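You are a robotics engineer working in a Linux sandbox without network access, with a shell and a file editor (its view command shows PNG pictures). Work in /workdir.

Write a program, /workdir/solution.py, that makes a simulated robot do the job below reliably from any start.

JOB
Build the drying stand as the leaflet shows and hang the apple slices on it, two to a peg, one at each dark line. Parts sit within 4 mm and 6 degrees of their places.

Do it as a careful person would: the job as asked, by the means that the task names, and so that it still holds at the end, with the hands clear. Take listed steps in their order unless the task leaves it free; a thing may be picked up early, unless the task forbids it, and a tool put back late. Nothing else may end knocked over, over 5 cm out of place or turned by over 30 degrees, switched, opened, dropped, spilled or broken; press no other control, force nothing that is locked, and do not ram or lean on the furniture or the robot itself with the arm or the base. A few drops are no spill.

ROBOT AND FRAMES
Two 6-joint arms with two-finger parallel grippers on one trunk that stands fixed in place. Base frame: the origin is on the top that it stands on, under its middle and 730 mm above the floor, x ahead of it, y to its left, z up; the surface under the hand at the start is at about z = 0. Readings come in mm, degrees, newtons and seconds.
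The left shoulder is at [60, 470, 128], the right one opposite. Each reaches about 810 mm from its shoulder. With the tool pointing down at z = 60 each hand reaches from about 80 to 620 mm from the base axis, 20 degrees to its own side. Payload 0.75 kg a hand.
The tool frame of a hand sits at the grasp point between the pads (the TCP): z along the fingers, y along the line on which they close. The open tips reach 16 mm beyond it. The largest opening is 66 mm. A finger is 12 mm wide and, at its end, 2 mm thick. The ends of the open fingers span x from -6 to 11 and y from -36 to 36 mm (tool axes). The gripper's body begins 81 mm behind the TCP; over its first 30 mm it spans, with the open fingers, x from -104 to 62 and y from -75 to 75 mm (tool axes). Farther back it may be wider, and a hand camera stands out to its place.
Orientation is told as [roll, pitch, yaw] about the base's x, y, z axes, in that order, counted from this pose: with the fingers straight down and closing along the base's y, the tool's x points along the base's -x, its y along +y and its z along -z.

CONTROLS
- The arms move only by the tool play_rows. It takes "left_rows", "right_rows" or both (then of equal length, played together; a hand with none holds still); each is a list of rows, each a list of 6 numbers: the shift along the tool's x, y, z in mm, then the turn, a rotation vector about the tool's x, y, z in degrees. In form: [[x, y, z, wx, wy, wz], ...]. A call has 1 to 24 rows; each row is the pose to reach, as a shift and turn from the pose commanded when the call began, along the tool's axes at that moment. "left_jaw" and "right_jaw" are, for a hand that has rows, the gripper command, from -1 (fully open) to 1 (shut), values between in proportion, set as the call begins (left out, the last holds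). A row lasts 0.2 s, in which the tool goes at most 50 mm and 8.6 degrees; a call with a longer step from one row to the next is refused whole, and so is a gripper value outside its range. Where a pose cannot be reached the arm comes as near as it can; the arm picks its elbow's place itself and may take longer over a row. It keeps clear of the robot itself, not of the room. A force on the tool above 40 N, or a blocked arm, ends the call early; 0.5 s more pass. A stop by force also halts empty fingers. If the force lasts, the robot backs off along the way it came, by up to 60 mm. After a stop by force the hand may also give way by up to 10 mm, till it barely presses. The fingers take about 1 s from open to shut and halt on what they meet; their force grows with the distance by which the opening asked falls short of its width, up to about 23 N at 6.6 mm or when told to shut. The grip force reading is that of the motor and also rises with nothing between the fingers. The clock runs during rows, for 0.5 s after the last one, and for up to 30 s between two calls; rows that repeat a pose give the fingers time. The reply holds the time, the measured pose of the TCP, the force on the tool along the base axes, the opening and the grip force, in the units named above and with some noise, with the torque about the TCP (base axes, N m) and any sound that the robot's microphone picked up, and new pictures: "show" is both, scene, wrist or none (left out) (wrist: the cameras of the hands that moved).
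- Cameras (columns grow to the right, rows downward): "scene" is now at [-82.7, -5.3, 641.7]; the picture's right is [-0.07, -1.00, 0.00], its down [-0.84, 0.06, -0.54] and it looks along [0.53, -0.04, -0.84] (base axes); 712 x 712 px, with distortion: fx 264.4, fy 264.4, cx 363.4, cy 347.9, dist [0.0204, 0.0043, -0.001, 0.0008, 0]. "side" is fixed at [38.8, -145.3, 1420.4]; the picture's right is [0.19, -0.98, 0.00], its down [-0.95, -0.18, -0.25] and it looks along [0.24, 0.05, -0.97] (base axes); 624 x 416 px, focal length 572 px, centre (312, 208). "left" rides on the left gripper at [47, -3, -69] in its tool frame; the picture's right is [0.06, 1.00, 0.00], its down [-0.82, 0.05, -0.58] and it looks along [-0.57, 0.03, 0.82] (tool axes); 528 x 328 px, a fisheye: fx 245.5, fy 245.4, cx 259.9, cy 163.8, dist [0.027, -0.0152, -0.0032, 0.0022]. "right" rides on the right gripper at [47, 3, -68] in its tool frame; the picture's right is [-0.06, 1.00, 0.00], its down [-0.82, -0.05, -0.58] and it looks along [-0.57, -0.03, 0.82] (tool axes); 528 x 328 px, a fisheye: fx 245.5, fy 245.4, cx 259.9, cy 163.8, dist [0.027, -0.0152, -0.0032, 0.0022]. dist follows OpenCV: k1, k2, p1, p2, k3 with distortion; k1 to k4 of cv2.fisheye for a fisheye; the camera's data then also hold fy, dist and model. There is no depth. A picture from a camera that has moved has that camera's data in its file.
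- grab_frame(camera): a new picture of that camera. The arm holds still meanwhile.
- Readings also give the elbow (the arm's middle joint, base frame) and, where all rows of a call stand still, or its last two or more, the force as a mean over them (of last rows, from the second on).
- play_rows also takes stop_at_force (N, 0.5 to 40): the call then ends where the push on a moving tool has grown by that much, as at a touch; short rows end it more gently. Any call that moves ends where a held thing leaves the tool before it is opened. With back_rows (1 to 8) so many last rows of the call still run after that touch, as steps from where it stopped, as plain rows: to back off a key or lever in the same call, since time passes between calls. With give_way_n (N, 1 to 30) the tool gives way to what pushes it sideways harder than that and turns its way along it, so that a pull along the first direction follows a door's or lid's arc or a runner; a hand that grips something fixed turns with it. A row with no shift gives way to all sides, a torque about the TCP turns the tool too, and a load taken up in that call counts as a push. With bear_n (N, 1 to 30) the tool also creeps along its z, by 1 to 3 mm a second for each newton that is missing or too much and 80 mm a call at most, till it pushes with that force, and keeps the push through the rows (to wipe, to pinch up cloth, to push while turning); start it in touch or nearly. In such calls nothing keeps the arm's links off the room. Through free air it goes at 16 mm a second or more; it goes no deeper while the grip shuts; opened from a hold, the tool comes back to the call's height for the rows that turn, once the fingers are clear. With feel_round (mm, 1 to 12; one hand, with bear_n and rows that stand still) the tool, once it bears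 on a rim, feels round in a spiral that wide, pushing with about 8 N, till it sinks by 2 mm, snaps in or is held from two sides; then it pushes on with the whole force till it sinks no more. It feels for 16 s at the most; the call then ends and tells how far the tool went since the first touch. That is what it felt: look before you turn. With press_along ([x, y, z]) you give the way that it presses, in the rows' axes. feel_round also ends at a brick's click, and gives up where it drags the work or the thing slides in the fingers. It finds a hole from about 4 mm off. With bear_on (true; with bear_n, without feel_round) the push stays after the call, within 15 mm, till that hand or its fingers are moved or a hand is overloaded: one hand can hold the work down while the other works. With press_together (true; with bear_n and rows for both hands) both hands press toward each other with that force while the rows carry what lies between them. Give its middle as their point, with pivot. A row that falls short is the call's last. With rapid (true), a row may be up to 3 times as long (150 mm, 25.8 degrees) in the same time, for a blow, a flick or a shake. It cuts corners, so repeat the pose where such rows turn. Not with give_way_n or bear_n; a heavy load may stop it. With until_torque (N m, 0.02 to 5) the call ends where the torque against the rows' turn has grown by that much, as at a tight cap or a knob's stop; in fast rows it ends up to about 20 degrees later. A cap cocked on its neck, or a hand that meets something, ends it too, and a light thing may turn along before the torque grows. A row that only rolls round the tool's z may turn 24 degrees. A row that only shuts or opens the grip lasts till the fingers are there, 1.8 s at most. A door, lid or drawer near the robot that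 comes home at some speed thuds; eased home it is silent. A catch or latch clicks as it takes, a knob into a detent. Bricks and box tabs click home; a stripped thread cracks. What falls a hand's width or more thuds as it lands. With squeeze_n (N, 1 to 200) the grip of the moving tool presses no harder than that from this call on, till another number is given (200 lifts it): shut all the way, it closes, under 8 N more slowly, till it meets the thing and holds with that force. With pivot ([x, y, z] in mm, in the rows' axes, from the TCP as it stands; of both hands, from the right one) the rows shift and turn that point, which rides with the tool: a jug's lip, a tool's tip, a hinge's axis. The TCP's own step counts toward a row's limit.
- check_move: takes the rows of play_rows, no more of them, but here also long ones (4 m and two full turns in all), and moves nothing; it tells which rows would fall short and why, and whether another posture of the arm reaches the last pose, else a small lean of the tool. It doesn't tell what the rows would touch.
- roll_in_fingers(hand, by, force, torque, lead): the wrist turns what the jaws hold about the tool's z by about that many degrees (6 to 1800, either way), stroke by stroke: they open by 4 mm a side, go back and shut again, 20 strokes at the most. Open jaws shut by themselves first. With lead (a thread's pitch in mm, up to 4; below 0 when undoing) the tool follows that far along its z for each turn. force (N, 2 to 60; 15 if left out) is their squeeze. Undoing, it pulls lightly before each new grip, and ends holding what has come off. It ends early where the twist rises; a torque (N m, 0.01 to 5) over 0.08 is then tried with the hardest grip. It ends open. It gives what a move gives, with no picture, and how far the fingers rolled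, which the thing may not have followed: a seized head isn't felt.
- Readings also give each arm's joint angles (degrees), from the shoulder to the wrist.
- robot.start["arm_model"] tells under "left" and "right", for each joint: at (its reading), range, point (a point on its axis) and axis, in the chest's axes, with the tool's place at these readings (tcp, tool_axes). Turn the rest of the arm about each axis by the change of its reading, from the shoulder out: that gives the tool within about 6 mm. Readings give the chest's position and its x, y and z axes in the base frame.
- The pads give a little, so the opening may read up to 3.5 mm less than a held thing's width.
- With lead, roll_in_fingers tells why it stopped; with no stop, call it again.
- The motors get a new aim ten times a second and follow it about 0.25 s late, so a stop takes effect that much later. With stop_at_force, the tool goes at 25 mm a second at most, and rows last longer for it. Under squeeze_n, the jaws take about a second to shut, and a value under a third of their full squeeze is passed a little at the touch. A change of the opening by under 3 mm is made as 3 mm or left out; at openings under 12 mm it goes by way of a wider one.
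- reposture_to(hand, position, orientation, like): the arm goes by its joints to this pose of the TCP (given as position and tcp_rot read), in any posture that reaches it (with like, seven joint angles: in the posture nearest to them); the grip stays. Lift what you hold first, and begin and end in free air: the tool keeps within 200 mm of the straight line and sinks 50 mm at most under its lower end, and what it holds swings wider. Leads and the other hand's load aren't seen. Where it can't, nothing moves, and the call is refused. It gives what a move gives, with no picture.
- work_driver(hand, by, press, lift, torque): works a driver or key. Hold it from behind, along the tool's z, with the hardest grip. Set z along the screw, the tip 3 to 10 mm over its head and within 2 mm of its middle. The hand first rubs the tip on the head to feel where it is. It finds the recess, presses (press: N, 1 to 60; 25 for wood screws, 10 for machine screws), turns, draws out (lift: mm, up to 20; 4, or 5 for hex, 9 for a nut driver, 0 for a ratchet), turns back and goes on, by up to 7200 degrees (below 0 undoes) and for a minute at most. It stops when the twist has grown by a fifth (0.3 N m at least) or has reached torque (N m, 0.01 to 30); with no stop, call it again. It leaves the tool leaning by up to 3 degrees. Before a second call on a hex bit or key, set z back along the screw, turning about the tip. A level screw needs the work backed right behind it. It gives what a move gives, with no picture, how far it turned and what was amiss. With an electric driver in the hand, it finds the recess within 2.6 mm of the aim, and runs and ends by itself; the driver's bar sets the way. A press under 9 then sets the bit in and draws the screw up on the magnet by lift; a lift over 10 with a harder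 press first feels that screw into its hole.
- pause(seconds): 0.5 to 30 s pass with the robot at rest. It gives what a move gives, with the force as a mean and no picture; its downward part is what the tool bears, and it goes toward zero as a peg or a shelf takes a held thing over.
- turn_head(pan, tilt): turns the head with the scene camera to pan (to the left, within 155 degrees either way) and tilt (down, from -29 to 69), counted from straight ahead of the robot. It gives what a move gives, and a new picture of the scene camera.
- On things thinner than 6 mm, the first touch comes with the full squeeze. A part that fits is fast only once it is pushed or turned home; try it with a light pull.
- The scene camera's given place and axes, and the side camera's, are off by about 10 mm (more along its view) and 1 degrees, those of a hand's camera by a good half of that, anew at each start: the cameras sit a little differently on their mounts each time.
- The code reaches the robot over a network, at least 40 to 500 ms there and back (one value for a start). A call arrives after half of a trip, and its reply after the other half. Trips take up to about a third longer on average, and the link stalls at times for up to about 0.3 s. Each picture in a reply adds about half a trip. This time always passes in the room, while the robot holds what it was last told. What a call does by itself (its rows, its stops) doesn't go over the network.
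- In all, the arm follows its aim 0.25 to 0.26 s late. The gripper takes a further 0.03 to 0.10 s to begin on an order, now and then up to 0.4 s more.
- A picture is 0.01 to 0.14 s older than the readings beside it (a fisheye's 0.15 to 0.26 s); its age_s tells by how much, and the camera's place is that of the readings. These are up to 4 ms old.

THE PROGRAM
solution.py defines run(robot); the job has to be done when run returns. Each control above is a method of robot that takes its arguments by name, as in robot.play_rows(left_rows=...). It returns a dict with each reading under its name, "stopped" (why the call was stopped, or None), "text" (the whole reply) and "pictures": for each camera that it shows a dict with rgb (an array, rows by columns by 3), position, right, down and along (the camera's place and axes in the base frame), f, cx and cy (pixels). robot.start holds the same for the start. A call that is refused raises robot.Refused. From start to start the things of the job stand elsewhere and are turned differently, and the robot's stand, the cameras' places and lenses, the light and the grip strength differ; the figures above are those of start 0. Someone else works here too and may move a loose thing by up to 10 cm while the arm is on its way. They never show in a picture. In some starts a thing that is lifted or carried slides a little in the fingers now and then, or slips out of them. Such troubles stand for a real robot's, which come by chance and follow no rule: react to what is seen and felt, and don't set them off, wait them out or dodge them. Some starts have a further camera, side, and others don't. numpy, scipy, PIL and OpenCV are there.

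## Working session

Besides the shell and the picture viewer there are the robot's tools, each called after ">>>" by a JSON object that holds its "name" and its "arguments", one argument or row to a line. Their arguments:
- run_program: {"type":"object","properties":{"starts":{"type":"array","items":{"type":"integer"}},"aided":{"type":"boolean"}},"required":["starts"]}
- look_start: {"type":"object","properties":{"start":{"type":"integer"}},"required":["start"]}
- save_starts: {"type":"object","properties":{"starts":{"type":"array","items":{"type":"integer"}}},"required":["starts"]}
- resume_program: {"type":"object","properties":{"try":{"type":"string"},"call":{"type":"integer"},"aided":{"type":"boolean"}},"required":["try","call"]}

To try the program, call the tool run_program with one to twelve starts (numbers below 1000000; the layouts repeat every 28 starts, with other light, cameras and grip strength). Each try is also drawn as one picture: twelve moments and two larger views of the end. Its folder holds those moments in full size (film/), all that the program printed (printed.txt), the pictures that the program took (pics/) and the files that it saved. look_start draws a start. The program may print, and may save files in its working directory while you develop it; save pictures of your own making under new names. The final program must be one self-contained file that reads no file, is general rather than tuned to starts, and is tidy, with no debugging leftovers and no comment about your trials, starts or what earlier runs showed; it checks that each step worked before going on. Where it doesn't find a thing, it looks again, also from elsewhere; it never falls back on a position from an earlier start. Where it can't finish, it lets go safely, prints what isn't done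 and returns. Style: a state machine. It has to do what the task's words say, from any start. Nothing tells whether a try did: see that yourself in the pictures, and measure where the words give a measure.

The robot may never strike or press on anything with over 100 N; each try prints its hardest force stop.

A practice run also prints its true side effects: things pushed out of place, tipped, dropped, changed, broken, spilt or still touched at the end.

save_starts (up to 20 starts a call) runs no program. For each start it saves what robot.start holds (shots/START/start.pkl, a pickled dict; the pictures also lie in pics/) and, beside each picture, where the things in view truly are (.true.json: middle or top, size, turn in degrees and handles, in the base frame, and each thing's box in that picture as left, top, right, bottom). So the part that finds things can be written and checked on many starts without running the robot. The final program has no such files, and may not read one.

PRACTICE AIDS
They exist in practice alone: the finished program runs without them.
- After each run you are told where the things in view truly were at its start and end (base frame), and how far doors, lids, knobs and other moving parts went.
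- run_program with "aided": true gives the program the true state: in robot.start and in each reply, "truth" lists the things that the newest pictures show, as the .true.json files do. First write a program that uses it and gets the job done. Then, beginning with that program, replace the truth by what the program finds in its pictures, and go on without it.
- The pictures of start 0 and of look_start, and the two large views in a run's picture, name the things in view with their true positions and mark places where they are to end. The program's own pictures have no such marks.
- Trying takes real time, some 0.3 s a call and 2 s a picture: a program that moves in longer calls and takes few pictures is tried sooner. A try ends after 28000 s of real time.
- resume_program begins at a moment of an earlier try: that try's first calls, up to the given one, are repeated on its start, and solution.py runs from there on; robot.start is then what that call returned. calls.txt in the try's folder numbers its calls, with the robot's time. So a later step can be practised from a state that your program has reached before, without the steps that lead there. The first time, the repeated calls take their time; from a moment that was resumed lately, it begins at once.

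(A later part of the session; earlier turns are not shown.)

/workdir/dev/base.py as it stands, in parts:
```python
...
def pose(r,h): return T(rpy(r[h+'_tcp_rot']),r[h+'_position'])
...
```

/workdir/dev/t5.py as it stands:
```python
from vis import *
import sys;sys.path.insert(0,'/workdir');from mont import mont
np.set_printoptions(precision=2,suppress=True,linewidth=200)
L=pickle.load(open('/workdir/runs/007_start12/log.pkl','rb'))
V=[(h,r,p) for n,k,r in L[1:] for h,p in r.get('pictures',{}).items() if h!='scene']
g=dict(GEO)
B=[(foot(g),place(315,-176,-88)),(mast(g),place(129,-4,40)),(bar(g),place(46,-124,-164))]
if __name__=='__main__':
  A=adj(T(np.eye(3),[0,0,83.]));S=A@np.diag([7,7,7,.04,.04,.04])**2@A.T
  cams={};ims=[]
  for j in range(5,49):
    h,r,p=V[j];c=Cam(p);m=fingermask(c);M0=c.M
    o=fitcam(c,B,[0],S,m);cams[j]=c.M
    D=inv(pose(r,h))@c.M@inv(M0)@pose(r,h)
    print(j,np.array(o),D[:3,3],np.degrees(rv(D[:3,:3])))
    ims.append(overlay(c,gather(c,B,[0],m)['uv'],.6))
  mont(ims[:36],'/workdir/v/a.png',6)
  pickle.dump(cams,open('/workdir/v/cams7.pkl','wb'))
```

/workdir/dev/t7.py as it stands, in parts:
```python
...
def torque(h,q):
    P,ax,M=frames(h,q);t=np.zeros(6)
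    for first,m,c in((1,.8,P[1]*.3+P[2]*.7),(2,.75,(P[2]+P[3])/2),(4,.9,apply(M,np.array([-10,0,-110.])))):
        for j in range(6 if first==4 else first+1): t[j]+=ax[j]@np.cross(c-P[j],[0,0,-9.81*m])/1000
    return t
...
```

>>> {"name": "run_program", "arguments": {
  "starts": [0,1,2,3,7,9,13,15,16,17,18,19]
}}

```text
start 0: the program ran to its end; ended at 6 s after 3 calls; force stops 0; side effects: none; picture: runs/010_start0/film.png
truly, at the start (base frame, mm): drying stand foot middle [497.0, -120.0, 29.0], turned 180.0 degrees; forked mast middle [362.0, 287.0, 73.0], turned 162.0 degrees; cross bar middle [190.0, -94.0, 15.0], turned 88.0 degrees; drying peg middle [334.0, 147.0, 27.0], turned -101.0 degrees; cored apple slice middle [424.0, -364.0, 38.0], turned -103.0 degrees; cored apple slice middle [406.0, -442.0, 38.0], turned -103.0 degrees; drying peg middle [326.0, 104.0, 27.0], turned -101.0 degrees; cored apple slice middle [467.0, -374.0, 38.0], turned -103.0 degrees; cored apple slice middle [449.0, -451.0, 38.0], turned -103.0 degrees; drying peg middle [318.0, 65.0, 27.0], turned -101.0 degrees; cored apple slice middle [510.0, -383.0, 38.0], turned -103.0 degrees; cored apple slice middle [492.0, -461.0, 38.0], turned -103.0 degrees; drying peg middle [310.0, 24.0, 27.0], turned -101.0 degrees; cored apple slice middle [553.0, -393.0, 38.0], turned -103.0 degrees; cored apple slice middle [535.0, -471.0, 38.0], turned -103.0 degrees; peg rest middle [312.0, 86.0, 14.0], turned -101.0 degrees
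truly, at the end (base frame, mm): drying stand foot middle [497.0, -120.0, 29.0], turned 180.0 degrees; forked mast middle [362.0, 287.0, 73.0], turned 162.0 degrees; cross bar middle [190.0, -94.0, 15.0], turned 88.0 degrees; drying peg middle [334.0, 147.0, 27.0], turned -101.0 degrees; cored apple slice middle [424.0, -364.0, 38.0], turned -103.0 degrees; cored apple slice middle [406.0, -442.0, 38.0], turned -103.0 degrees; drying peg middle [326.0, 104.0, 27.0], turned -101.0 degrees; cored apple slice middle [467.0, -374.0, 38.0], turned -103.0 degrees; cored apple slice middle [449.0, -451.0, 38.0], turned -103.0 degrees; drying peg middle [318.0, 65.0, 27.0], turned -101.0 degrees; cored apple slice middle [510.0, -383.0, 38.0], turned -103.0 degrees; cored apple slice middle [492.0, -461.0, 38.0], turned -103.0 degrees; drying peg middle [310.0, 24.0, 27.0], turned -101.0 degrees; cored apple slice middle [553.0, -393.0, 38.0], turned -103.0 degrees; cored apple slice middle [535.0, -471.0, 38.0], turned -103.0 degrees; slice rack middle [479.0, -417.0, 12.0], turned -103.0 degrees

start 1: the program ran to its end; ended at 5 s after 3 calls; force stops 0; side effects: none; picture: runs/010_start1/film.png
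truly, at the start (base frame, mm): drying stand foot middle [461.0, -122.0, 29.0], turned -97.0 degrees; forked mast middle [141.0, 21.0, 73.0], turned 158.0 degrees; cross bar middle [267.0, -101.0, 15.0], turned 112.0 degrees; drying peg middle [445.0, 216.0, 27.0], turned -116.0 degrees; cored apple slice middle [299.0, -366.0, 38.0], turned -102.0 degrees; cored apple slice middle [283.0, -444.0, 38.0], turned -102.0 degrees; drying peg middle [426.0, 177.0, 27.0], turned -116.0 degrees; cored apple slice middle [342.0, -375.0, 38.0], turned -102.0 degrees; cored apple slice middle [326.0, -453.0, 38.0], turned -102.0 degrees; drying peg middle [408.0, 140.0, 27.0], turned -116.0 degrees; cored apple slice middle [385.0, -384.0, 38.0], turned -102.0 degrees; cored apple slice middle [369.0, -462.0, 38.0], turned -102.0 degrees; drying peg middle [390.0, 103.0, 27.0], turned -116.0 degrees; cored apple slice middle [428.0, -393.0, 38.0], turned -102.0 degrees; cored apple slice middle [412.0, -471.0, 38.0], turned -102.0 degrees; peg rest middle [408.0, 163.0, 14.0], turned -116.0 degrees
truly, at the end (base frame, mm): drying stand foot middle [461.0, -122.0, 29.0], turned -97.0 degrees; forked mast middle [141.0, 21.0, 73.0], turned 158.0 degrees; cross bar middle [267.0, -101.0, 15.0], turned 112.0 degrees; drying peg middle [445.0, 216.0, 27.0], turned -116.0 degrees; cored apple slice middle [299.0, -366.0, 38.0], turned -102.0 degrees; cored apple slice middle [283.0, -444.0, 38.0], turned -102.0 degrees; drying peg middle [426.0, 177.0, 27.0], turned -116.0 degrees; cored apple slice middle [342.0, -375.0, 38.0], turned -102.0 degrees; cored apple slice middle [326.0, -453.0, 38.0], turned -102.0 degrees; drying peg middle [408.0, 140.0, 27.0], turned -116.0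 degrees; cored apple slice middle [385.0, -384.0, 38.0], turned -102.0 degrees; cored apple slice middle [369.0, -462.0, 38.0], turned -102.0 degrees; drying peg middle [390.0, 103.0, 27.0], turned -116.0 degrees; cored apple slice middle [428.0, -393.0, 38.0], turned -102.0 degrees; cored apple slice middle [412.0, -471.0, 38.0], turned -102.0 degrees; slice rack middle [355.0, -418.0, 12.0], turned -102.0 degrees

start 2: the program ran to its end; ended at 6 s after 3 calls; force stops 0; side effects: none; picture: runs/010_start2/film.png
truly, at the start (base frame, mm): drying stand foot middle [476.0, -133.0, 29.0], turned -176.0 degrees; forked mast middle [125.0, -63.0, 73.0], turned -44.0 degrees; cross bar middle [111.0, -272.0, 15.0], turned -39.0 degrees; drying peg middle [346.0, 179.0, 27.0], turned -123.0 degrees; cored apple slice middle [310.0, -298.0, 38.0], turned -107.0 degrees; cored apple slice middle [287.0, -375.0, 38.0], turned -107.0 degrees; drying peg middle [322.0, 142.0, 27.0], turned -123.0 degrees; cored apple slice middle [352.0, -311.0, 38.0], turned -107.0 degrees; cored apple slice middle [329.0, -388.0, 38.0], turned -107.0 degrees; drying peg middle [300.0, 108.0, 27.0], turned -123.0 degrees; cored apple slice middle [394.0, -324.0, 38.0], turned -107.0 degrees; cored apple slice middle [371.0, -401.0, 38.0], turned -107.0 degrees; drying peg middle [278.0, 73.0, 27.0], turned -123.0 degrees; cored apple slice middle [436.0, -337.0, 38.0], turned -107.0 degrees; cored apple slice middle [413.0, -414.0, 38.0], turned -107.0 degrees; peg rest middle [303.0, 130.0, 14.0], turned -123.0 degrees
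truly, at the end (base frame, mm): drying stand foot middle [476.0, -133.0, 29.0], turned -176.0 degrees; forked mast middle [125.0, -63.0, 73.0], turned -44.0 degrees; cross bar middle [111.0, -272.0, 15.0], turned -39.0 degrees; drying peg middle [346.0, 179.0, 27.0], turned -123.0 degrees; cored apple slice middle [310.0, -298.0, 38.0], turned -107.0 degrees; cored apple slice middle [287.0, -375.0, 38.0], turned -107.0 degrees; drying peg middle [322.0, 142.0, 27.0], turned -123.0 degrees; cored apple slice middle [352.0, -311.0, 38.0], turned -107.0 degrees; cored apple slice middle [329.0, -388.0, 38.0], turned -107.0 degrees; drying peg middle [300.0, 108.0, 27.0], turned -123.0 degrees; cored apple slice middle [394.0, -324.0, 38.0], turned -107.0 degrees; cored apple slice middle [371.0, -401.0, 38.0], turned -107.0 degrees; drying peg middle [278.0, 73.0, 27.0], turned -123.0 degrees; cored apple slice middle [436.0, -337.0, 38.0], turned -107.0 degrees; cored apple slice middle [413.0, -414.0, 38.0], turned -107.0 degrees; slice rack middle [362.0, -356.0, 12.0], turned -107.0 degrees

start 3: the program ran to its end; ended at 6 s after 3 calls; force stops 0; side effects: none; picture: runs/010_start3/film.png
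truly, at the start (base frame, mm): drying stand foot middle [479.0, -190.0, 29.0], turned 3.0 degrees; forked mast middle [261.0, 34.0, 73.0], turned 120.0 degrees; cross bar middle [120.0, -219.0, 15.0], turned 82.0 degrees; drying peg middle [345.0, 267.0, 27.0], turned -80.0 degrees; cored apple slice middle [245.0, -406.0, 38.0], turned -75.0 degrees; cored apple slice middle [266.0, -484.0, 38.0], turned -75.0 degrees; drying peg middle [353.0, 224.0, 27.0], turned -80.0 degrees; cored apple slice middle [287.0, -395.0, 38.0], turned -75.0 degrees; cored apple slice middle [308.0, -472.0, 38.0], turned -75.0 degrees; drying peg middle [360.0, 184.0, 27.0], turned -80.0 degrees; cored apple slice middle [330.0, -384.0, 38.0], turned -75.0 degrees; cored apple slice middle [351.0, -461.0, 38.0], turned -75.0 degrees; drying peg middle [367.0, 143.0, 27.0], turned -80.0 degrees; cored apple slice middle [372.0, -372.0, 38.0], turned -75.0 degrees; cored apple slice middle [393.0, -450.0, 38.0], turned -75.0 degrees; peg rest middle [347.0, 202.0, 14.0], turned -80.0 degrees
truly, at the end (base frame, mm): drying stand foot middle [479.0, -190.0, 29.0], turned 3.0 degrees; forked mast middle [261.0, 34.0, 73.0], turned 120.0 degrees; cross bar middle [120.0, -219.0, 15.0], turned 82.0 degrees; drying peg middle [345.0, 267.0, 27.0], turned -80.0 degrees; cored apple slice middle [245.0, -406.0, 38.0], turned -75.0 degrees; cored apple slice middle [266.0, -484.0, 38.0], turned -75.0 degrees; drying peg middle [353.0, 224.0, 27.0], turned -80.0 degrees; cored apple slice middle [287.0, -395.0, 38.0], turned -75.0 degrees; cored apple slice middle [308.0, -472.0, 38.0], turned -75.0 degrees; drying peg middle [360.0, 184.0, 27.0], turned -80.0 degrees; cored apple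 slice middle [330.0, -384.0, 38.0], turned -75.0 degrees; cored apple slice middle [351.0, -461.0, 38.0], turned -75.0 degrees; drying peg middle [367.0, 143.0, 27.0], turned -80.0 degrees; cored apple slice middle [372.0, -372.0, 38.0], turned -75.0 degrees; cored apple slice middle [393.0, -450.0, 38.0], turned -75.0 degrees; slice rack middle [319.0, -428.0, 12.0], turned -75.0 degrees

start 7: the program ran to its end; ended at 6 s after 3 calls; force stops 0; side effects: none; picture: runs/010_start7/film.png
truly, at the start (base frame, mm): drying stand foot middle [392.0, -165.0, 29.0], turned 166.0 degrees; forked mast middle [260.0, 261.0, 73.0], turned 73.0 degrees; cross bar middle [138.0, -165.0, 15.0], turned -90.0 degrees; drying peg middle [424.0, 145.0, 27.0], turned -113.0 degrees; cored apple slice middle [419.0, -387.0, 38.0], turned -79.0 degrees; cored apple slice middle [434.0, -466.0, 38.0], turned -79.0 degrees; drying peg middle [407.0, 105.0, 27.0], turned -113.0 degrees; cored apple slice middle [462.0, -379.0, 38.0], turned -79.0 degrees; cored apple slice middle [477.0, -457.0, 38.0], turned -79.0 degrees; drying peg middle [391.0, 68.0, 27.0], turned -113.0 degrees; cored apple slice middle [505.0, -371.0, 38.0], turned -79.0 degrees; cored apple slice middle [520.0, -449.0, 38.0], turned -79.0 degrees; drying peg middle [374.0, 29.0, 27.0], turned -113.0 degrees; cored apple slice middle [548.0, -362.0, 38.0], turned -79.0 degrees; cored apple slice middle [563.0, -441.0, 38.0], turned -79.0 degrees; peg rest middle [389.0, 90.0, 14.0], turned -113.0 degrees
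truly, at the end (base frame, mm): drying stand foot middle [392.0, -165.0, 29.0], turned 166.0 degrees; forked mast middle [260.0, 261.0, 73.0], turned 73.0 degrees; cross bar middle [138.0, -165.0, 15.0], turned -90.0 degrees; drying peg middle [424.0, 145.0, 27.0], turned -113.0 degrees; cored apple slice middle [419.0, -387.0, 38.0], turned -79.0 degrees; cored apple slice middle [434.0, -466.0, 38.0], turned -79.0 degrees; drying peg middle [407.0, 105.0, 27.0], turned -113.0 degrees; cored apple slice middle [462.0, -379.0, 38.0], turned -79.0 degrees; cored apple slice middle [477.0, -457.0, 38.0], turned -79.0 degrees; drying peg middle [391.0, 68.0, 27.0], turned -113.0 degrees; cored apple slice middle [505.0, -371.0, 38.0], turned -79.0 degrees; cored apple slice middle [520.0, -449.0, 38.0], turned -79.0 degrees; drying peg middle [374.0, 29.0, 27.0], turned -113.0 degrees; cored apple slice middle [548.0, -362.0, 38.0], turned -79.0 degrees; cored apple slice middle [563.0, -441.0, 38.0], turned -79.0 degrees; slice rack middle [491.0, -414.0, 12.0], turned -79.0 degrees

start 9: the program ran to its end; ended at 5 s after 3 calls; force stops 0; side effects: none; picture: runs/010_start9/film.png
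truly, at the start (base frame, mm): drying stand foot middle [455.0, -136.0, 29.0], turned -95.0 degrees; forked mast middle [277.0, 116.0, 73.0], turned -81.0 degrees; cross bar middle [151.0, -53.0, 15.0], turned -85.0 degrees; drying peg middle [491.0, 211.0, 27.0], turned -107.0 degrees; cored apple slice middle [458.0, -399.0, 38.0], turned -115.0 degrees; cored apple slice middle [425.0, -471.0, 38.0], turned -115.0 degrees; drying peg middle [478.0, 170.0, 27.0], turned -107.0 degrees; cored apple slice middle [498.0, -417.0, 38.0], turned -115.0 degrees; cored apple slice middle [465.0, -490.0, 38.0], turned -115.0 degrees; drying peg middle [466.0, 131.0, 27.0], turned -107.0 degrees; cored apple slice middle [538.0, -435.0, 38.0], turned -115.0 degrees; cored apple slice middle [505.0, -508.0, 38.0], turned -115.0 degrees; drying peg middle [454.0, 91.0, 27.0], turned -107.0 degrees; cored apple slice middle [578.0, -454.0, 38.0], turned -115.0 degrees; cored apple slice middle [545.0, -526.0, 38.0], turned -115.0 degrees; peg rest middle [463.0, 154.0, 14.0], turned -107.0 degrees
truly, at the end (base frame, mm): drying stand foot middle [455.0, -136.0, 29.0], turned -95.0 degrees; forked mast middle [277.0, 116.0, 73.0], turned -81.0 degrees; cross bar middle [151.0, -53.0, 15.0], turned -85.0 degrees; drying peg middle [491.0, 211.0, 27.0], turned -107.0 degrees; cored apple slice middle [458.0, -399.0, 38.0], turned -115.0 degrees; cored apple slice middle [425.0, -471.0, 38.0], turned -115.0 degrees; drying peg middle [478.0, 170.0, 27.0], turned -107.0 degrees; cored apple slice middle [498.0, -417.0, 38.0], turned -115.0 degrees; cored apple slice middle [465.0, -490.0, 38.0], turned -115.0 degrees; drying peg middle [466.0, 131.0, 27.0], turned -107.0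 degrees; cored apple slice middle [538.0, -435.0, 38.0], turned -115.0 degrees; cored apple slice middle [505.0, -508.0, 38.0], turned -115.0 degrees; drying peg middle [454.0, 91.0, 27.0], turned -107.0 degrees; cored apple slice middle [578.0, -454.0, 38.0], turned -115.0 degrees; cored apple slice middle [545.0, -526.0, 38.0], turned -115.0 degrees; slice rack middle [502.0, -462.0, 12.0], turned -115.0 degrees

start 13: the program ran to its end; ended at 5 s after 3 calls; force stops 0; side effects: none; picture: runs/010_start13/film.png
truly, at the start (base frame, mm): drying stand foot middle [353.0, -129.0, 29.0], turned 86.0 degrees; forked mast middle [253.0, 102.0, 73.0], turned 168.0 degrees; cross bar middle [111.0, 2.0, 15.0], turned 99.0 degrees; drying peg middle [427.0, 217.0, 27.0], turned -105.0 degrees; cored apple slice middle [283.0, -485.0, 38.0], turned -58.0 degrees; cored apple slice middle [326.0, -552.0, 38.0], turned -58.0 degrees; drying peg middle [416.0, 175.0, 27.0], turned -105.0 degrees; cored apple slice middle [320.0, -461.0, 38.0], turned -58.0 degrees; cored apple slice middle [363.0, -528.0, 38.0], turned -58.0 degrees; drying peg middle [405.0, 136.0, 27.0], turned -105.0 degrees; cored apple slice middle [358.0, -437.0, 38.0], turned -58.0 degrees; cored apple slice middle [400.0, -505.0, 38.0], turned -58.0 degrees; drying peg middle [394.0, 96.0, 27.0], turned -105.0 degrees; cored apple slice middle [395.0, -414.0, 38.0], turned -58.0 degrees; cored apple slice middle [438.0, -481.0, 38.0], turned -58.0 degrees; slice rack middle [360.0, -483.0, 12.0], turned -58.0 degrees
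truly, at the end (base frame, mm): drying stand foot middle [353.0, -129.0, 29.0], turned 86.0 degrees; forked mast middle [253.0, 102.0, 73.0], turned 168.0 degrees; cross bar middle [111.0, 2.0, 15.0], turned 99.0 degrees; drying peg middle [427.0, 217.0, 27.0], turned -105.0 degrees; cored apple slice middle [283.0, -485.0, 38.0], turned -58.0 degrees; cored apple slice middle [326.0, -552.0, 38.0], turned -58.0 degrees; drying peg middle [416.0, 175.0, 27.0], turned -105.0 degrees; cored apple slice middle [320.0, -461.0, 38.0], turned -58.0 degrees; cored apple slice middle [363.0, -528.0, 38.0], turned -58.0 degrees; drying peg middle [405.0, 136.0, 27.0], turned -105.0 degrees; cored apple slice middle [358.0, -437.0, 38.0], turned -58.0 degrees; cored apple slice middle [400.0, -505.0, 38.0], turned -58.0 degrees; drying peg middle [394.0, 96.0, 27.0], turned -105.0 degrees; cored apple slice middle [395.0, -414.0, 38.0], turned -58.0 degrees; cored apple slice middle [438.0, -481.0, 38.0], turned -58.0 degrees; slice rack middle [360.0, -483.0, 12.0], turned -58.0 degrees

start 15: the program ran to its end; ended at 6 s after 3 calls; force stops 0; side effects: none; picture: runs/010_start15/film.png
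truly, at the start (base frame, mm): drying stand foot middle [552.0, -181.0, 29.0], turned -173.0 degrees; forked mast middle [230.0, -189.0, 73.0], turned -164.0 degrees; cross bar middle [305.0, 21.0, 15.0], turned -174.0 degrees; drying peg middle [456.0, 218.0, 27.0], turned -118.0 degrees; cored apple slice middle [399.0, -453.0, 38.0], turned -63.0 degrees; cored apple slice middle [436.0, -525.0, 38.0], turned -63.0 degrees; drying peg middle [436.0, 180.0, 27.0], turned -118.0 degrees; cored apple slice middle [439.0, -433.0, 38.0], turned -63.0 degrees; cored apple slice middle [475.0, -505.0, 38.0], turned -63.0 degrees; drying peg middle [417.0, 144.0, 27.0], turned -118.0 degrees; cored apple slice middle [478.0, -413.0, 38.0], turned -63.0 degrees; cored apple slice middle [514.0, -485.0, 38.0], turned -63.0 degrees; drying peg middle [397.0, 107.0, 27.0], turned -118.0 degrees; cored apple slice middle [517.0, -393.0, 38.0], turned -63.0 degrees; cored apple slice middle [553.0, -465.0, 38.0], turned -63.0 degrees; peg rest middle [417.0, 167.0, 14.0], turned -118.0 degrees
truly, at the end (base frame, mm): drying stand foot middle [552.0, -181.0, 29.0], turned -173.0 degrees; forked mast middle [230.0, -189.0, 73.0], turned -164.0 degrees; cross bar middle [305.0, 21.0, 15.0], turned -174.0 degrees; drying peg middle [456.0, 218.0, 27.0], turned -118.0 degrees; cored apple slice middle [399.0, -453.0, 38.0], turned -63.0 degrees; cored apple slice middle [436.0, -525.0, 38.0], turned -63.0 degrees; drying peg middle [436.0, 180.0, 27.0], turned -118.0 degrees; cored apple slice middle [439.0, -433.0, 38.0], turned -63.0 degrees; cored apple slice middle [475.0, -505.0, 38.0], turned -63.0 degrees; drying peg middle [417.0, 144.0, 27.0], turned -118.0 degrees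; cored apple slice middle [478.0, -413.0, 38.0], turned -63.0 degrees; cored apple slice middle [514.0, -485.0, 38.0], turned -63.0 degrees; drying peg middle [397.0, 107.0, 27.0], turned -118.0 degrees; cored apple slice middle [517.0, -393.0, 38.0], turned -63.0 degrees; cored apple slice middle [553.0, -465.0, 38.0], turned -63.0 degrees; slice rack middle [476.0, -459.0, 12.0], turned -63.0 degrees

start 16: the program ran to its end; ended at 5 s after 3 calls; force stops 0; side effects: none; picture: runs/010_start16/film.png
truly, at the start (base frame, mm): drying stand foot middle [342.0, -53.0, 29.0], turned 0.0 degrees; forked mast middle [53.0, 269.0, 73.0], turned 83.0 degrees; cross bar middle [-6.0, 131.0, 15.0], turned 161.0 degrees; drying peg middle [233.0, 361.0, 27.0], turned -114.0 degrees; cored apple slice middle [155.0, -229.0, 38.0], turned -99.0 degrees; cored apple slice middle [143.0, -308.0, 38.0], turned -99.0 degrees; drying peg middle [215.0, 321.0, 27.0], turned -114.0 degrees; cored apple slice middle [199.0, -236.0, 38.0], turned -99.0 degrees; cored apple slice middle [187.0, -315.0, 38.0], turned -99.0 degrees; drying peg middle [199.0, 284.0, 27.0], turned -114.0 degrees; cored apple slice middle [242.0, -243.0, 38.0], turned -99.0 degrees; cored apple slice middle [230.0, -322.0, 38.0], turned -99.0 degrees; drying peg middle [182.0, 246.0, 27.0], turned -114.0 degrees; cored apple slice middle [286.0, -249.0, 38.0], turned -99.0 degrees; cored apple slice middle [274.0, -328.0, 38.0], turned -99.0 degrees; leaflet middle [484.0, 383.0, 133.0], turned -97.0 degrees
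truly, at the end (base frame, mm): drying stand foot middle [342.0, -53.0, 29.0], turned 0.0 degrees; forked mast middle [53.0, 269.0, 73.0], turned 83.0 degrees; cross bar middle [-6.0, 131.0, 15.0], turned 161.0 degrees; drying peg middle [233.0, 361.0, 27.0], turned -114.0 degrees; cored apple slice middle [155.0, -229.0, 38.0], turned -99.0 degrees; cored apple slice middle [143.0, -308.0, 38.0], turned -99.0 degrees; drying peg middle [215.0, 321.0, 27.0], turned -114.0 degrees; cored apple slice middle [199.0, -236.0, 38.0], turned -99.0 degrees; cored apple slice middle [187.0, -315.0, 38.0], turned -99.0 degrees; drying peg middle [199.0, 284.0, 27.0], turned -114.0 degrees; cored apple slice middle [242.0, -243.0, 38.0], turned -99.0 degrees; cored apple slice middle [230.0, -322.0, 38.0], turned -99.0 degrees; drying peg middle [182.0, 246.0, 27.0], turned -114.0 degrees; cored apple slice middle [286.0, -249.0, 38.0], turned -99.0 degrees; cored apple slice middle [274.0, -328.0, 38.0], turned -99.0 degrees; leaflet middle [484.0, 383.0, 133.0], turned -97.0 degrees

start 17: the program ran to its end; ended at 4 s after 3 calls; force stops 0; side effects: none; picture: runs/010_start17/film.png
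truly, at the start (base frame, mm): drying stand foot middle [363.0, -134.0, 29.0], turned -96.0 degrees; forked mast middle [438.0, 259.0, 73.0], turned -89.0 degrees; cross bar middle [166.0, -81.0, 15.0], turned 101.0 degrees; drying peg middle [287.0, 229.0, 27.0], turned -74.0 degrees; cored apple slice middle [340.0, -392.0, 38.0], turned -93.0 degrees; cored apple slice middle [336.0, -472.0, 38.0], turned -93.0 degrees; drying peg middle [300.0, 187.0, 27.0], turned -74.0 degrees; cored apple slice middle [384.0, -394.0, 38.0], turned -93.0 degrees; cored apple slice middle [379.0, -474.0, 38.0], turned -93.0 degrees; drying peg middle [311.0, 148.0, 27.0], turned -74.0 degrees; cored apple slice middle [428.0, -397.0, 38.0], turned -93.0 degrees; cored apple slice middle [423.0, -476.0, 38.0], turned -93.0 degrees; drying peg middle [323.0, 108.0, 27.0], turned -74.0 degrees; cored apple slice middle [472.0, -399.0, 38.0], turned -93.0 degrees; cored apple slice middle [467.0, -479.0, 38.0], turned -93.0 degrees; leaflet middle [578.0, 119.0, 133.0], turned -90.0 degrees
truly, at the end (base frame, mm): drying stand foot middle [363.0, -134.0, 29.0], turned -96.0 degrees; forked mast middle [438.0, 259.0, 73.0], turned -89.0 degrees; cross bar middle [166.0, -81.0, 15.0], turned 101.0 degrees; drying peg middle [287.0, 229.0, 27.0], turned -74.0 degrees; cored apple slice middle [340.0, -392.0, 38.0], turned -93.0 degrees; cored apple slice middle [336.0, -472.0, 38.0], turned -93.0 degrees; drying peg middle [300.0, 187.0, 27.0], turned -74.0 degrees; cored apple slice middle [384.0, -394.0, 38.0], turned -93.0 degrees; cored apple slice middle [379.0, -474.0, 38.0], turned -93.0 degrees; drying peg middle [311.0, 148.0, 27.0], turned -74.0 degrees; cored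 apple slice middle [428.0, -397.0, 38.0], turned -93.0 degrees; cored apple slice middle [423.0, -476.0, 38.0], turned -93.0 degrees; drying peg middle [323.0, 108.0, 27.0], turned -74.0 degrees; cored apple slice middle [472.0, -399.0, 38.0], turned -93.0 degrees; cored apple slice middle [467.0, -479.0, 38.0], turned -93.0 degrees; slice rack middle [404.0, -435.0, 12.0], turned -93.0 degrees

start 18: the program ran to its end; ended at 5 s after 3 calls; force stops 0; side effects: none; picture: runs/010_start18/film.png
truly, at the start (base frame, mm): drying stand foot middle [460.0, -133.0, 29.0], turned -90.0 degrees; forked mast middle [212.0, -168.0, 73.0], turned -37.0 degrees; cross bar middle [316.0, -181.0, 15.0], turned -83.0 degrees; drying peg middle [395.0, 231.0, 27.0], turned -91.0 degrees; cored apple slice middle [292.0, -409.0, 38.0], turned -102.0 degrees; cored apple slice middle [275.0, -487.0, 38.0], turned -102.0 degrees; drying peg middle [394.0, 188.0, 27.0], turned -91.0 degrees; cored apple slice middle [335.0, -418.0, 38.0], turned -102.0 degrees; cored apple slice middle [318.0, -496.0, 38.0], turned -102.0 degrees; drying peg middle [394.0, 147.0, 27.0], turned -91.0 degrees; cored apple slice middle [378.0, -427.0, 38.0], turned -102.0 degrees; cored apple slice middle [361.0, -506.0, 38.0], turned -102.0 degrees; drying peg middle [394.0, 105.0, 27.0], turned -91.0 degrees; cored apple slice middle [421.0, -437.0, 38.0], turned -102.0 degrees; cored apple slice middle [404.0, -515.0, 38.0], turned -102.0 degrees; peg rest middle [384.0, 167.0, 14.0], turned -91.0 degrees
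truly, at the end (base frame, mm): drying stand foot middle [460.0, -133.0, 29.0], turned -90.0 degrees; forked mast middle [212.0, -168.0, 73.0], turned -37.0 degrees; cross bar middle [316.0, -181.0, 15.0], turned -83.0 degrees; drying peg middle [395.0, 231.0, 27.0], turned -91.0 degrees; cored apple slice middle [292.0, -409.0, 38.0], turned -102.0 degrees; cored apple slice middle [275.0, -487.0, 38.0], turned -102.0 degrees; drying peg middle [394.0, 188.0, 27.0], turned -91.0 degrees; cored apple slice middle [335.0, -418.0, 38.0], turned -102.0 degrees; cored apple slice middle [318.0, -496.0, 38.0], turned -102.0 degrees; drying peg middle [394.0, 147.0, 27.0], turned -91.0 degrees; cored apple slice middle [378.0, -427.0, 38.0], turned -102.0 degrees; cored apple slice middle [361.0, -506.0, 38.0], turned -102.0 degrees; drying peg middle [394.0, 105.0, 27.0], turned -91.0 degrees; cored apple slice middle [421.0, -437.0, 38.0], turned -102.0 degrees; cored apple slice middle [404.0, -515.0, 38.0], turned -102.0 degrees; slice rack middle [348.0, -462.0, 12.0], turned -102.0 degrees

start 19: the program ran to its end; ended at 6 s after 3 calls; force stops 0; side effects: none; picture: runs/010_start19/film.png
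truly, at the start (base frame, mm): drying stand foot middle [528.0, -124.0, 29.0], turned -2.0 degrees; forked mast middle [347.0, 283.0, 73.0], turned -116.0 degrees; cross bar middle [187.0, -255.0, 15.0], turned 121.0 degrees; drying peg middle [382.0, 152.0, 27.0], turned -122.0 degrees; cored apple slice middle [411.0, -302.0, 38.0], turned -85.0 degrees; cored apple slice middle [418.0, -382.0, 38.0], turned -85.0 degrees; drying peg middle [359.0, 115.0, 27.0], turned -122.0 degrees; cored apple slice middle [455.0, -299.0, 38.0], turned -85.0 degrees; cored apple slice middle [462.0, -378.0, 38.0], turned -85.0 degrees; drying peg middle [337.0, 81.0, 27.0], turned -122.0 degrees; cored apple slice middle [498.0, -295.0, 38.0], turned -85.0 degrees; cored apple slice middle [505.0, -374.0, 38.0], turned -85.0 degrees; drying peg middle [315.0, 46.0, 27.0], turned -122.0 degrees; cored apple slice middle [542.0, -291.0, 38.0], turned -85.0 degrees; cored apple slice middle [549.0, -371.0, 38.0], turned -85.0 degrees; peg rest middle [340.0, 104.0, 14.0], turned -122.0 degrees
truly, at the end (base frame, mm): drying stand foot middle [528.0, -124.0, 29.0], turned -2.0 degrees; forked mast middle [347.0, 283.0, 73.0], turned -116.0 degrees; cross bar middle [187.0, -255.0, 15.0], turned 121.0 degrees; drying peg middle [382.0, 152.0, 27.0], turned -122.0 degrees; cored apple slice middle [411.0, -302.0, 38.0], turned -85.0 degrees; cored apple slice middle [418.0, -382.0, 38.0], turned -85.0 degrees; drying peg middle [359.0, 115.0, 27.0], turned -122.0 degrees; cored apple slice middle [455.0, -299.0, 38.0], turned -85.0 degrees; cored apple slice middle [462.0, -378.0, 38.0], turned -85.0 degrees; drying peg middle [337.0, 81.0, 27.0], turned -122.0 degrees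; cored apple slice middle [498.0, -295.0, 38.0], turned -85.0 degrees; cored apple slice middle [505.0, -374.0, 38.0], turned -85.0 degrees; drying peg middle [315.0, 46.0, 27.0], turned -122.0 degrees; cored apple slice middle [542.0, -291.0, 38.0], turned -85.0 degrees; cored apple slice middle [549.0, -371.0, 38.0], turned -85.0 degrees; slice rack middle [480.0, -336.0, 12.0], turned -85.0 degrees
```

```bash
cd /workdir/dev; cat > t12.py <<'E'
from t7 import *
import glob
for run in('006_start4','007_start12'):
  L=pickle.load(open(f'/workdir/runs/{run}/log.pkl','rb'));prev={};R={'left':[],'right':[]}
  for n,k,r in L[1:]:
    if 'cmd' not in k: continue
    h=k.get('hand') or ('left' if 'left_rows' in k else 'right')
    if any('out of' in x for x in r): continue
    q=ik(h,k['cmd']);qm=ik(h,pose(r,h))
    if q is None or qm is None: continue
    s=np.zeros(6)
    if n=='play_rows' and h in prev:
        rows=np.array(k[h+'_rows']);E=lambda w:T(ex(np.radians(w[3:])),w[:3]);B0=k['cmd']@inv(E(rows[-1]))
        Q=[ik(h,B0)]+[ik(h,B0@E(w)) for w in rows]
        if all(x is not None for x in Q):
            Q=np.degrees(Q)
            for j in range(6):
                m=np.nonzero(np.abs(Q[:,j]-Q[-1,j])>1.5)[0]
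                if len(m) and np.all(np.diff(Q[m[-1]:,j])*np.sign(Q[-1,j]-Q[m[-1],j])>=-1e-6): s[j]=np.sign(Q[-1,j]-Q[m[-1],j])
    elif h in prev: s=np.sign(q-prev[h])*(np.abs(q-prev[h])>.03)
    prev[h]=q;R[h].append((np.degrees(qm-q),s,torque(h,q)))
  for h in R:
    if len(R[h])<10: continue
    d,s,t=[np.array(a) for a in zip(*R[h])]
    for j in range(6):
        m=s[:,j]!=0;A=np.c_[np.ones(m.sum()),t[m,j],-s[m,j]];x=np.linalg.solve(A.T@A+np.diag([.05,.001,0]),A.T@d[m,j])
        print(run,h,j,m.sum(),x,'rms %.2f'%(A@x-d[m,j]).std())
for n in range(0,40,3):
    s=pickle.load(open(f'/workdir/shots/{n}/start.pkl','rb'));o=[]
    for h in('scene','left','right'):
        I=cv2.GaussianBlur(s['pictures'][h]['rgb'],(0,0),1.5).reshape(-1,3).astype(float)+3;u=np.log(I[:,0]/I[:,1]);v=np.log(I[:,2]/I[:,1])
        t=(u<-.15)&(v>-.2)&(v<.2)&(I[:,1]>40);w=(v<-.2)&(u>.05)&(I[:,0]>120);k=(I.min(1)>170)&(abs(u)<.06)&(v>-.15)
        o+=[np.median(I[t,1]),*np.median(np.c_[u,v][t],0),np.median(I[w,1]),*np.median(np.c_[u,v][w],0)]
    print(n,' '.join('%6.2f'%x if abs(x)<2 else '| %3d'%x for x in o))
E
python t12.py
```

```text
006_start4 left 0 10 [-0.01  0.    0.36] rms 0.14
006_start4 left 1 14 [0.21 0.09 0.46] rms 0.24
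006_start4 left 2 21 [0.23 0.11 0.51] rms 0.25
006_start4 left 3 13 [-0.07  0.79  0.22] rms 0.15
006_start4 left 4 25 [-0.07  0.42  0.13] rms 0.14
006_start4 left 5 18 [0.   1.1  0.42] rms 0.19
006_start4 right 0 17 [-0.    0.    0.26] rms 0.10
006_start4 right 1 27 [0.19 0.1  0.57] rms 0.21
006_start4 right 2 27 [-0.32  0.26  0.54] rms 0.23
006_start4 right 3 23 [-0.07  0.53  0.24] rms 0.22
006_start4 right 4 27 [-0.1   0.06  0.27] rms 0.19
006_start4 right 5 24 [-0.01  0.02  0.48] rms 0.27
007_start12 right 0 39 [-0.03  0.    0.28] rms 0.16
007_start12 right 1 38 [-0.15  0.17  0.6 ] rms 0.17
007_start12 right 2 45 [-0.6   0.31  0.59] rms 0.18
007_start12 right 3 41 [-0.02  0.61  0.29] rms 0.19
007_start12 right 4 45 [-0.02  0.3   0.18] rms 0.18
007_start12 right 5 46 [-0.08  3.85  0.44] rms 0.24
0 | 103  -0.31   0.00 | 129   0.20  -0.45 | 126  -0.25  -0.03 | 168   0.18  -0.40 | 111  -0.31   0.00 | 161   0.17  -0.44
3 |  88  -0.29  -0.02 | 131   0.22  -0.48 |  86  -0.26  -0.04 | 131   0.23  -0.45 |  86  -0.30  -0.01 | 138   0.23  -0.47
6 |  96  -0.29   0.01 | 143   0.20  -0.43 |  86  -0.31  -0.01 | 149   0.19  -0.41 |  94  -0.24  -0.02 | 152   0.25  -0.46
9 |  89  -0.28  -0.02 | 134   0.21  -0.45 |  98  -0.28  -0.03 | 151   0.18  -0.43 |  92  -0.28  -0.02 | 146   0.22  -0.46
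12 |  90  -0.28  -0.01 | 131   0.22  -0.46 |  74  -0.27  -0.04 | 138   0.21  -0.44 | 103  -0.28  -0.02 | 181   0.18  -0.41
15 |  90  -0.29  -0.01 | 120   0.23  -0.47 |  84  -0.30  -0.01 | 128   0.20  -0.43 |  85  -0.25  -0.04 | 125   0.28  -0.50
18 |  87  -0.25  -0.04 | 125   0.25  -0.49 |  78  -0.28  -0.03 | 149   0.19  -0.43 |  93  -0.32   0.02 | 139   0.19  -0.42
21 |  88  -0.32  -0.02 | 137   0.19  -0.47 |  82  -0.29  -0.01 | 135   0.21  -0.44 | 103  -0.30  -0.01 | 163   0.18  -0.44
24 |  93  -0.23  -0.04 | 119   0.28  -0.49 |  82  -0.33  -0.01 | 127   0.18  -0.45 |  80  -0.28  -0.05 | 126   0.23  -0.48
27 |  80  -0.30   0.00 | 122   0.20  -0.46 |  74  -0.26  -0.06 | 131   0.23  -0.45 |  95  -0.35   0.02 | 156   0.17  -0.42
30 |  93  -0.30  -0.02 | 120   0.22  -0.48 |  84  -0.27  -0.06 | 142   0.23  -0.47 |  93  -0.32  -0.02 | 133   0.21  -0.49
33 |  98  -0.25  -0.03 | 143   0.22  -0.46 |  93  -0.27  -0.04 | 122   0.22  -0.47 |  97  -0.30   0.01 | 132   0.22  -0.43
36 |  85  -0.27  -0.03 | 118   0.24  -0.48 |  90  -0.23  -0.06 | 134   0.25  -0.46 | 132  -0.26  -0.01 | 194   0.13  -0.38
39 |  94  -0.24  -0.01 | 122   0.26  -0.45 |  98  -0.29  -0.04 | 146   0.20  -0.46 |  85  -0.30  -0.01 | 126   0.22  -0.47
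```

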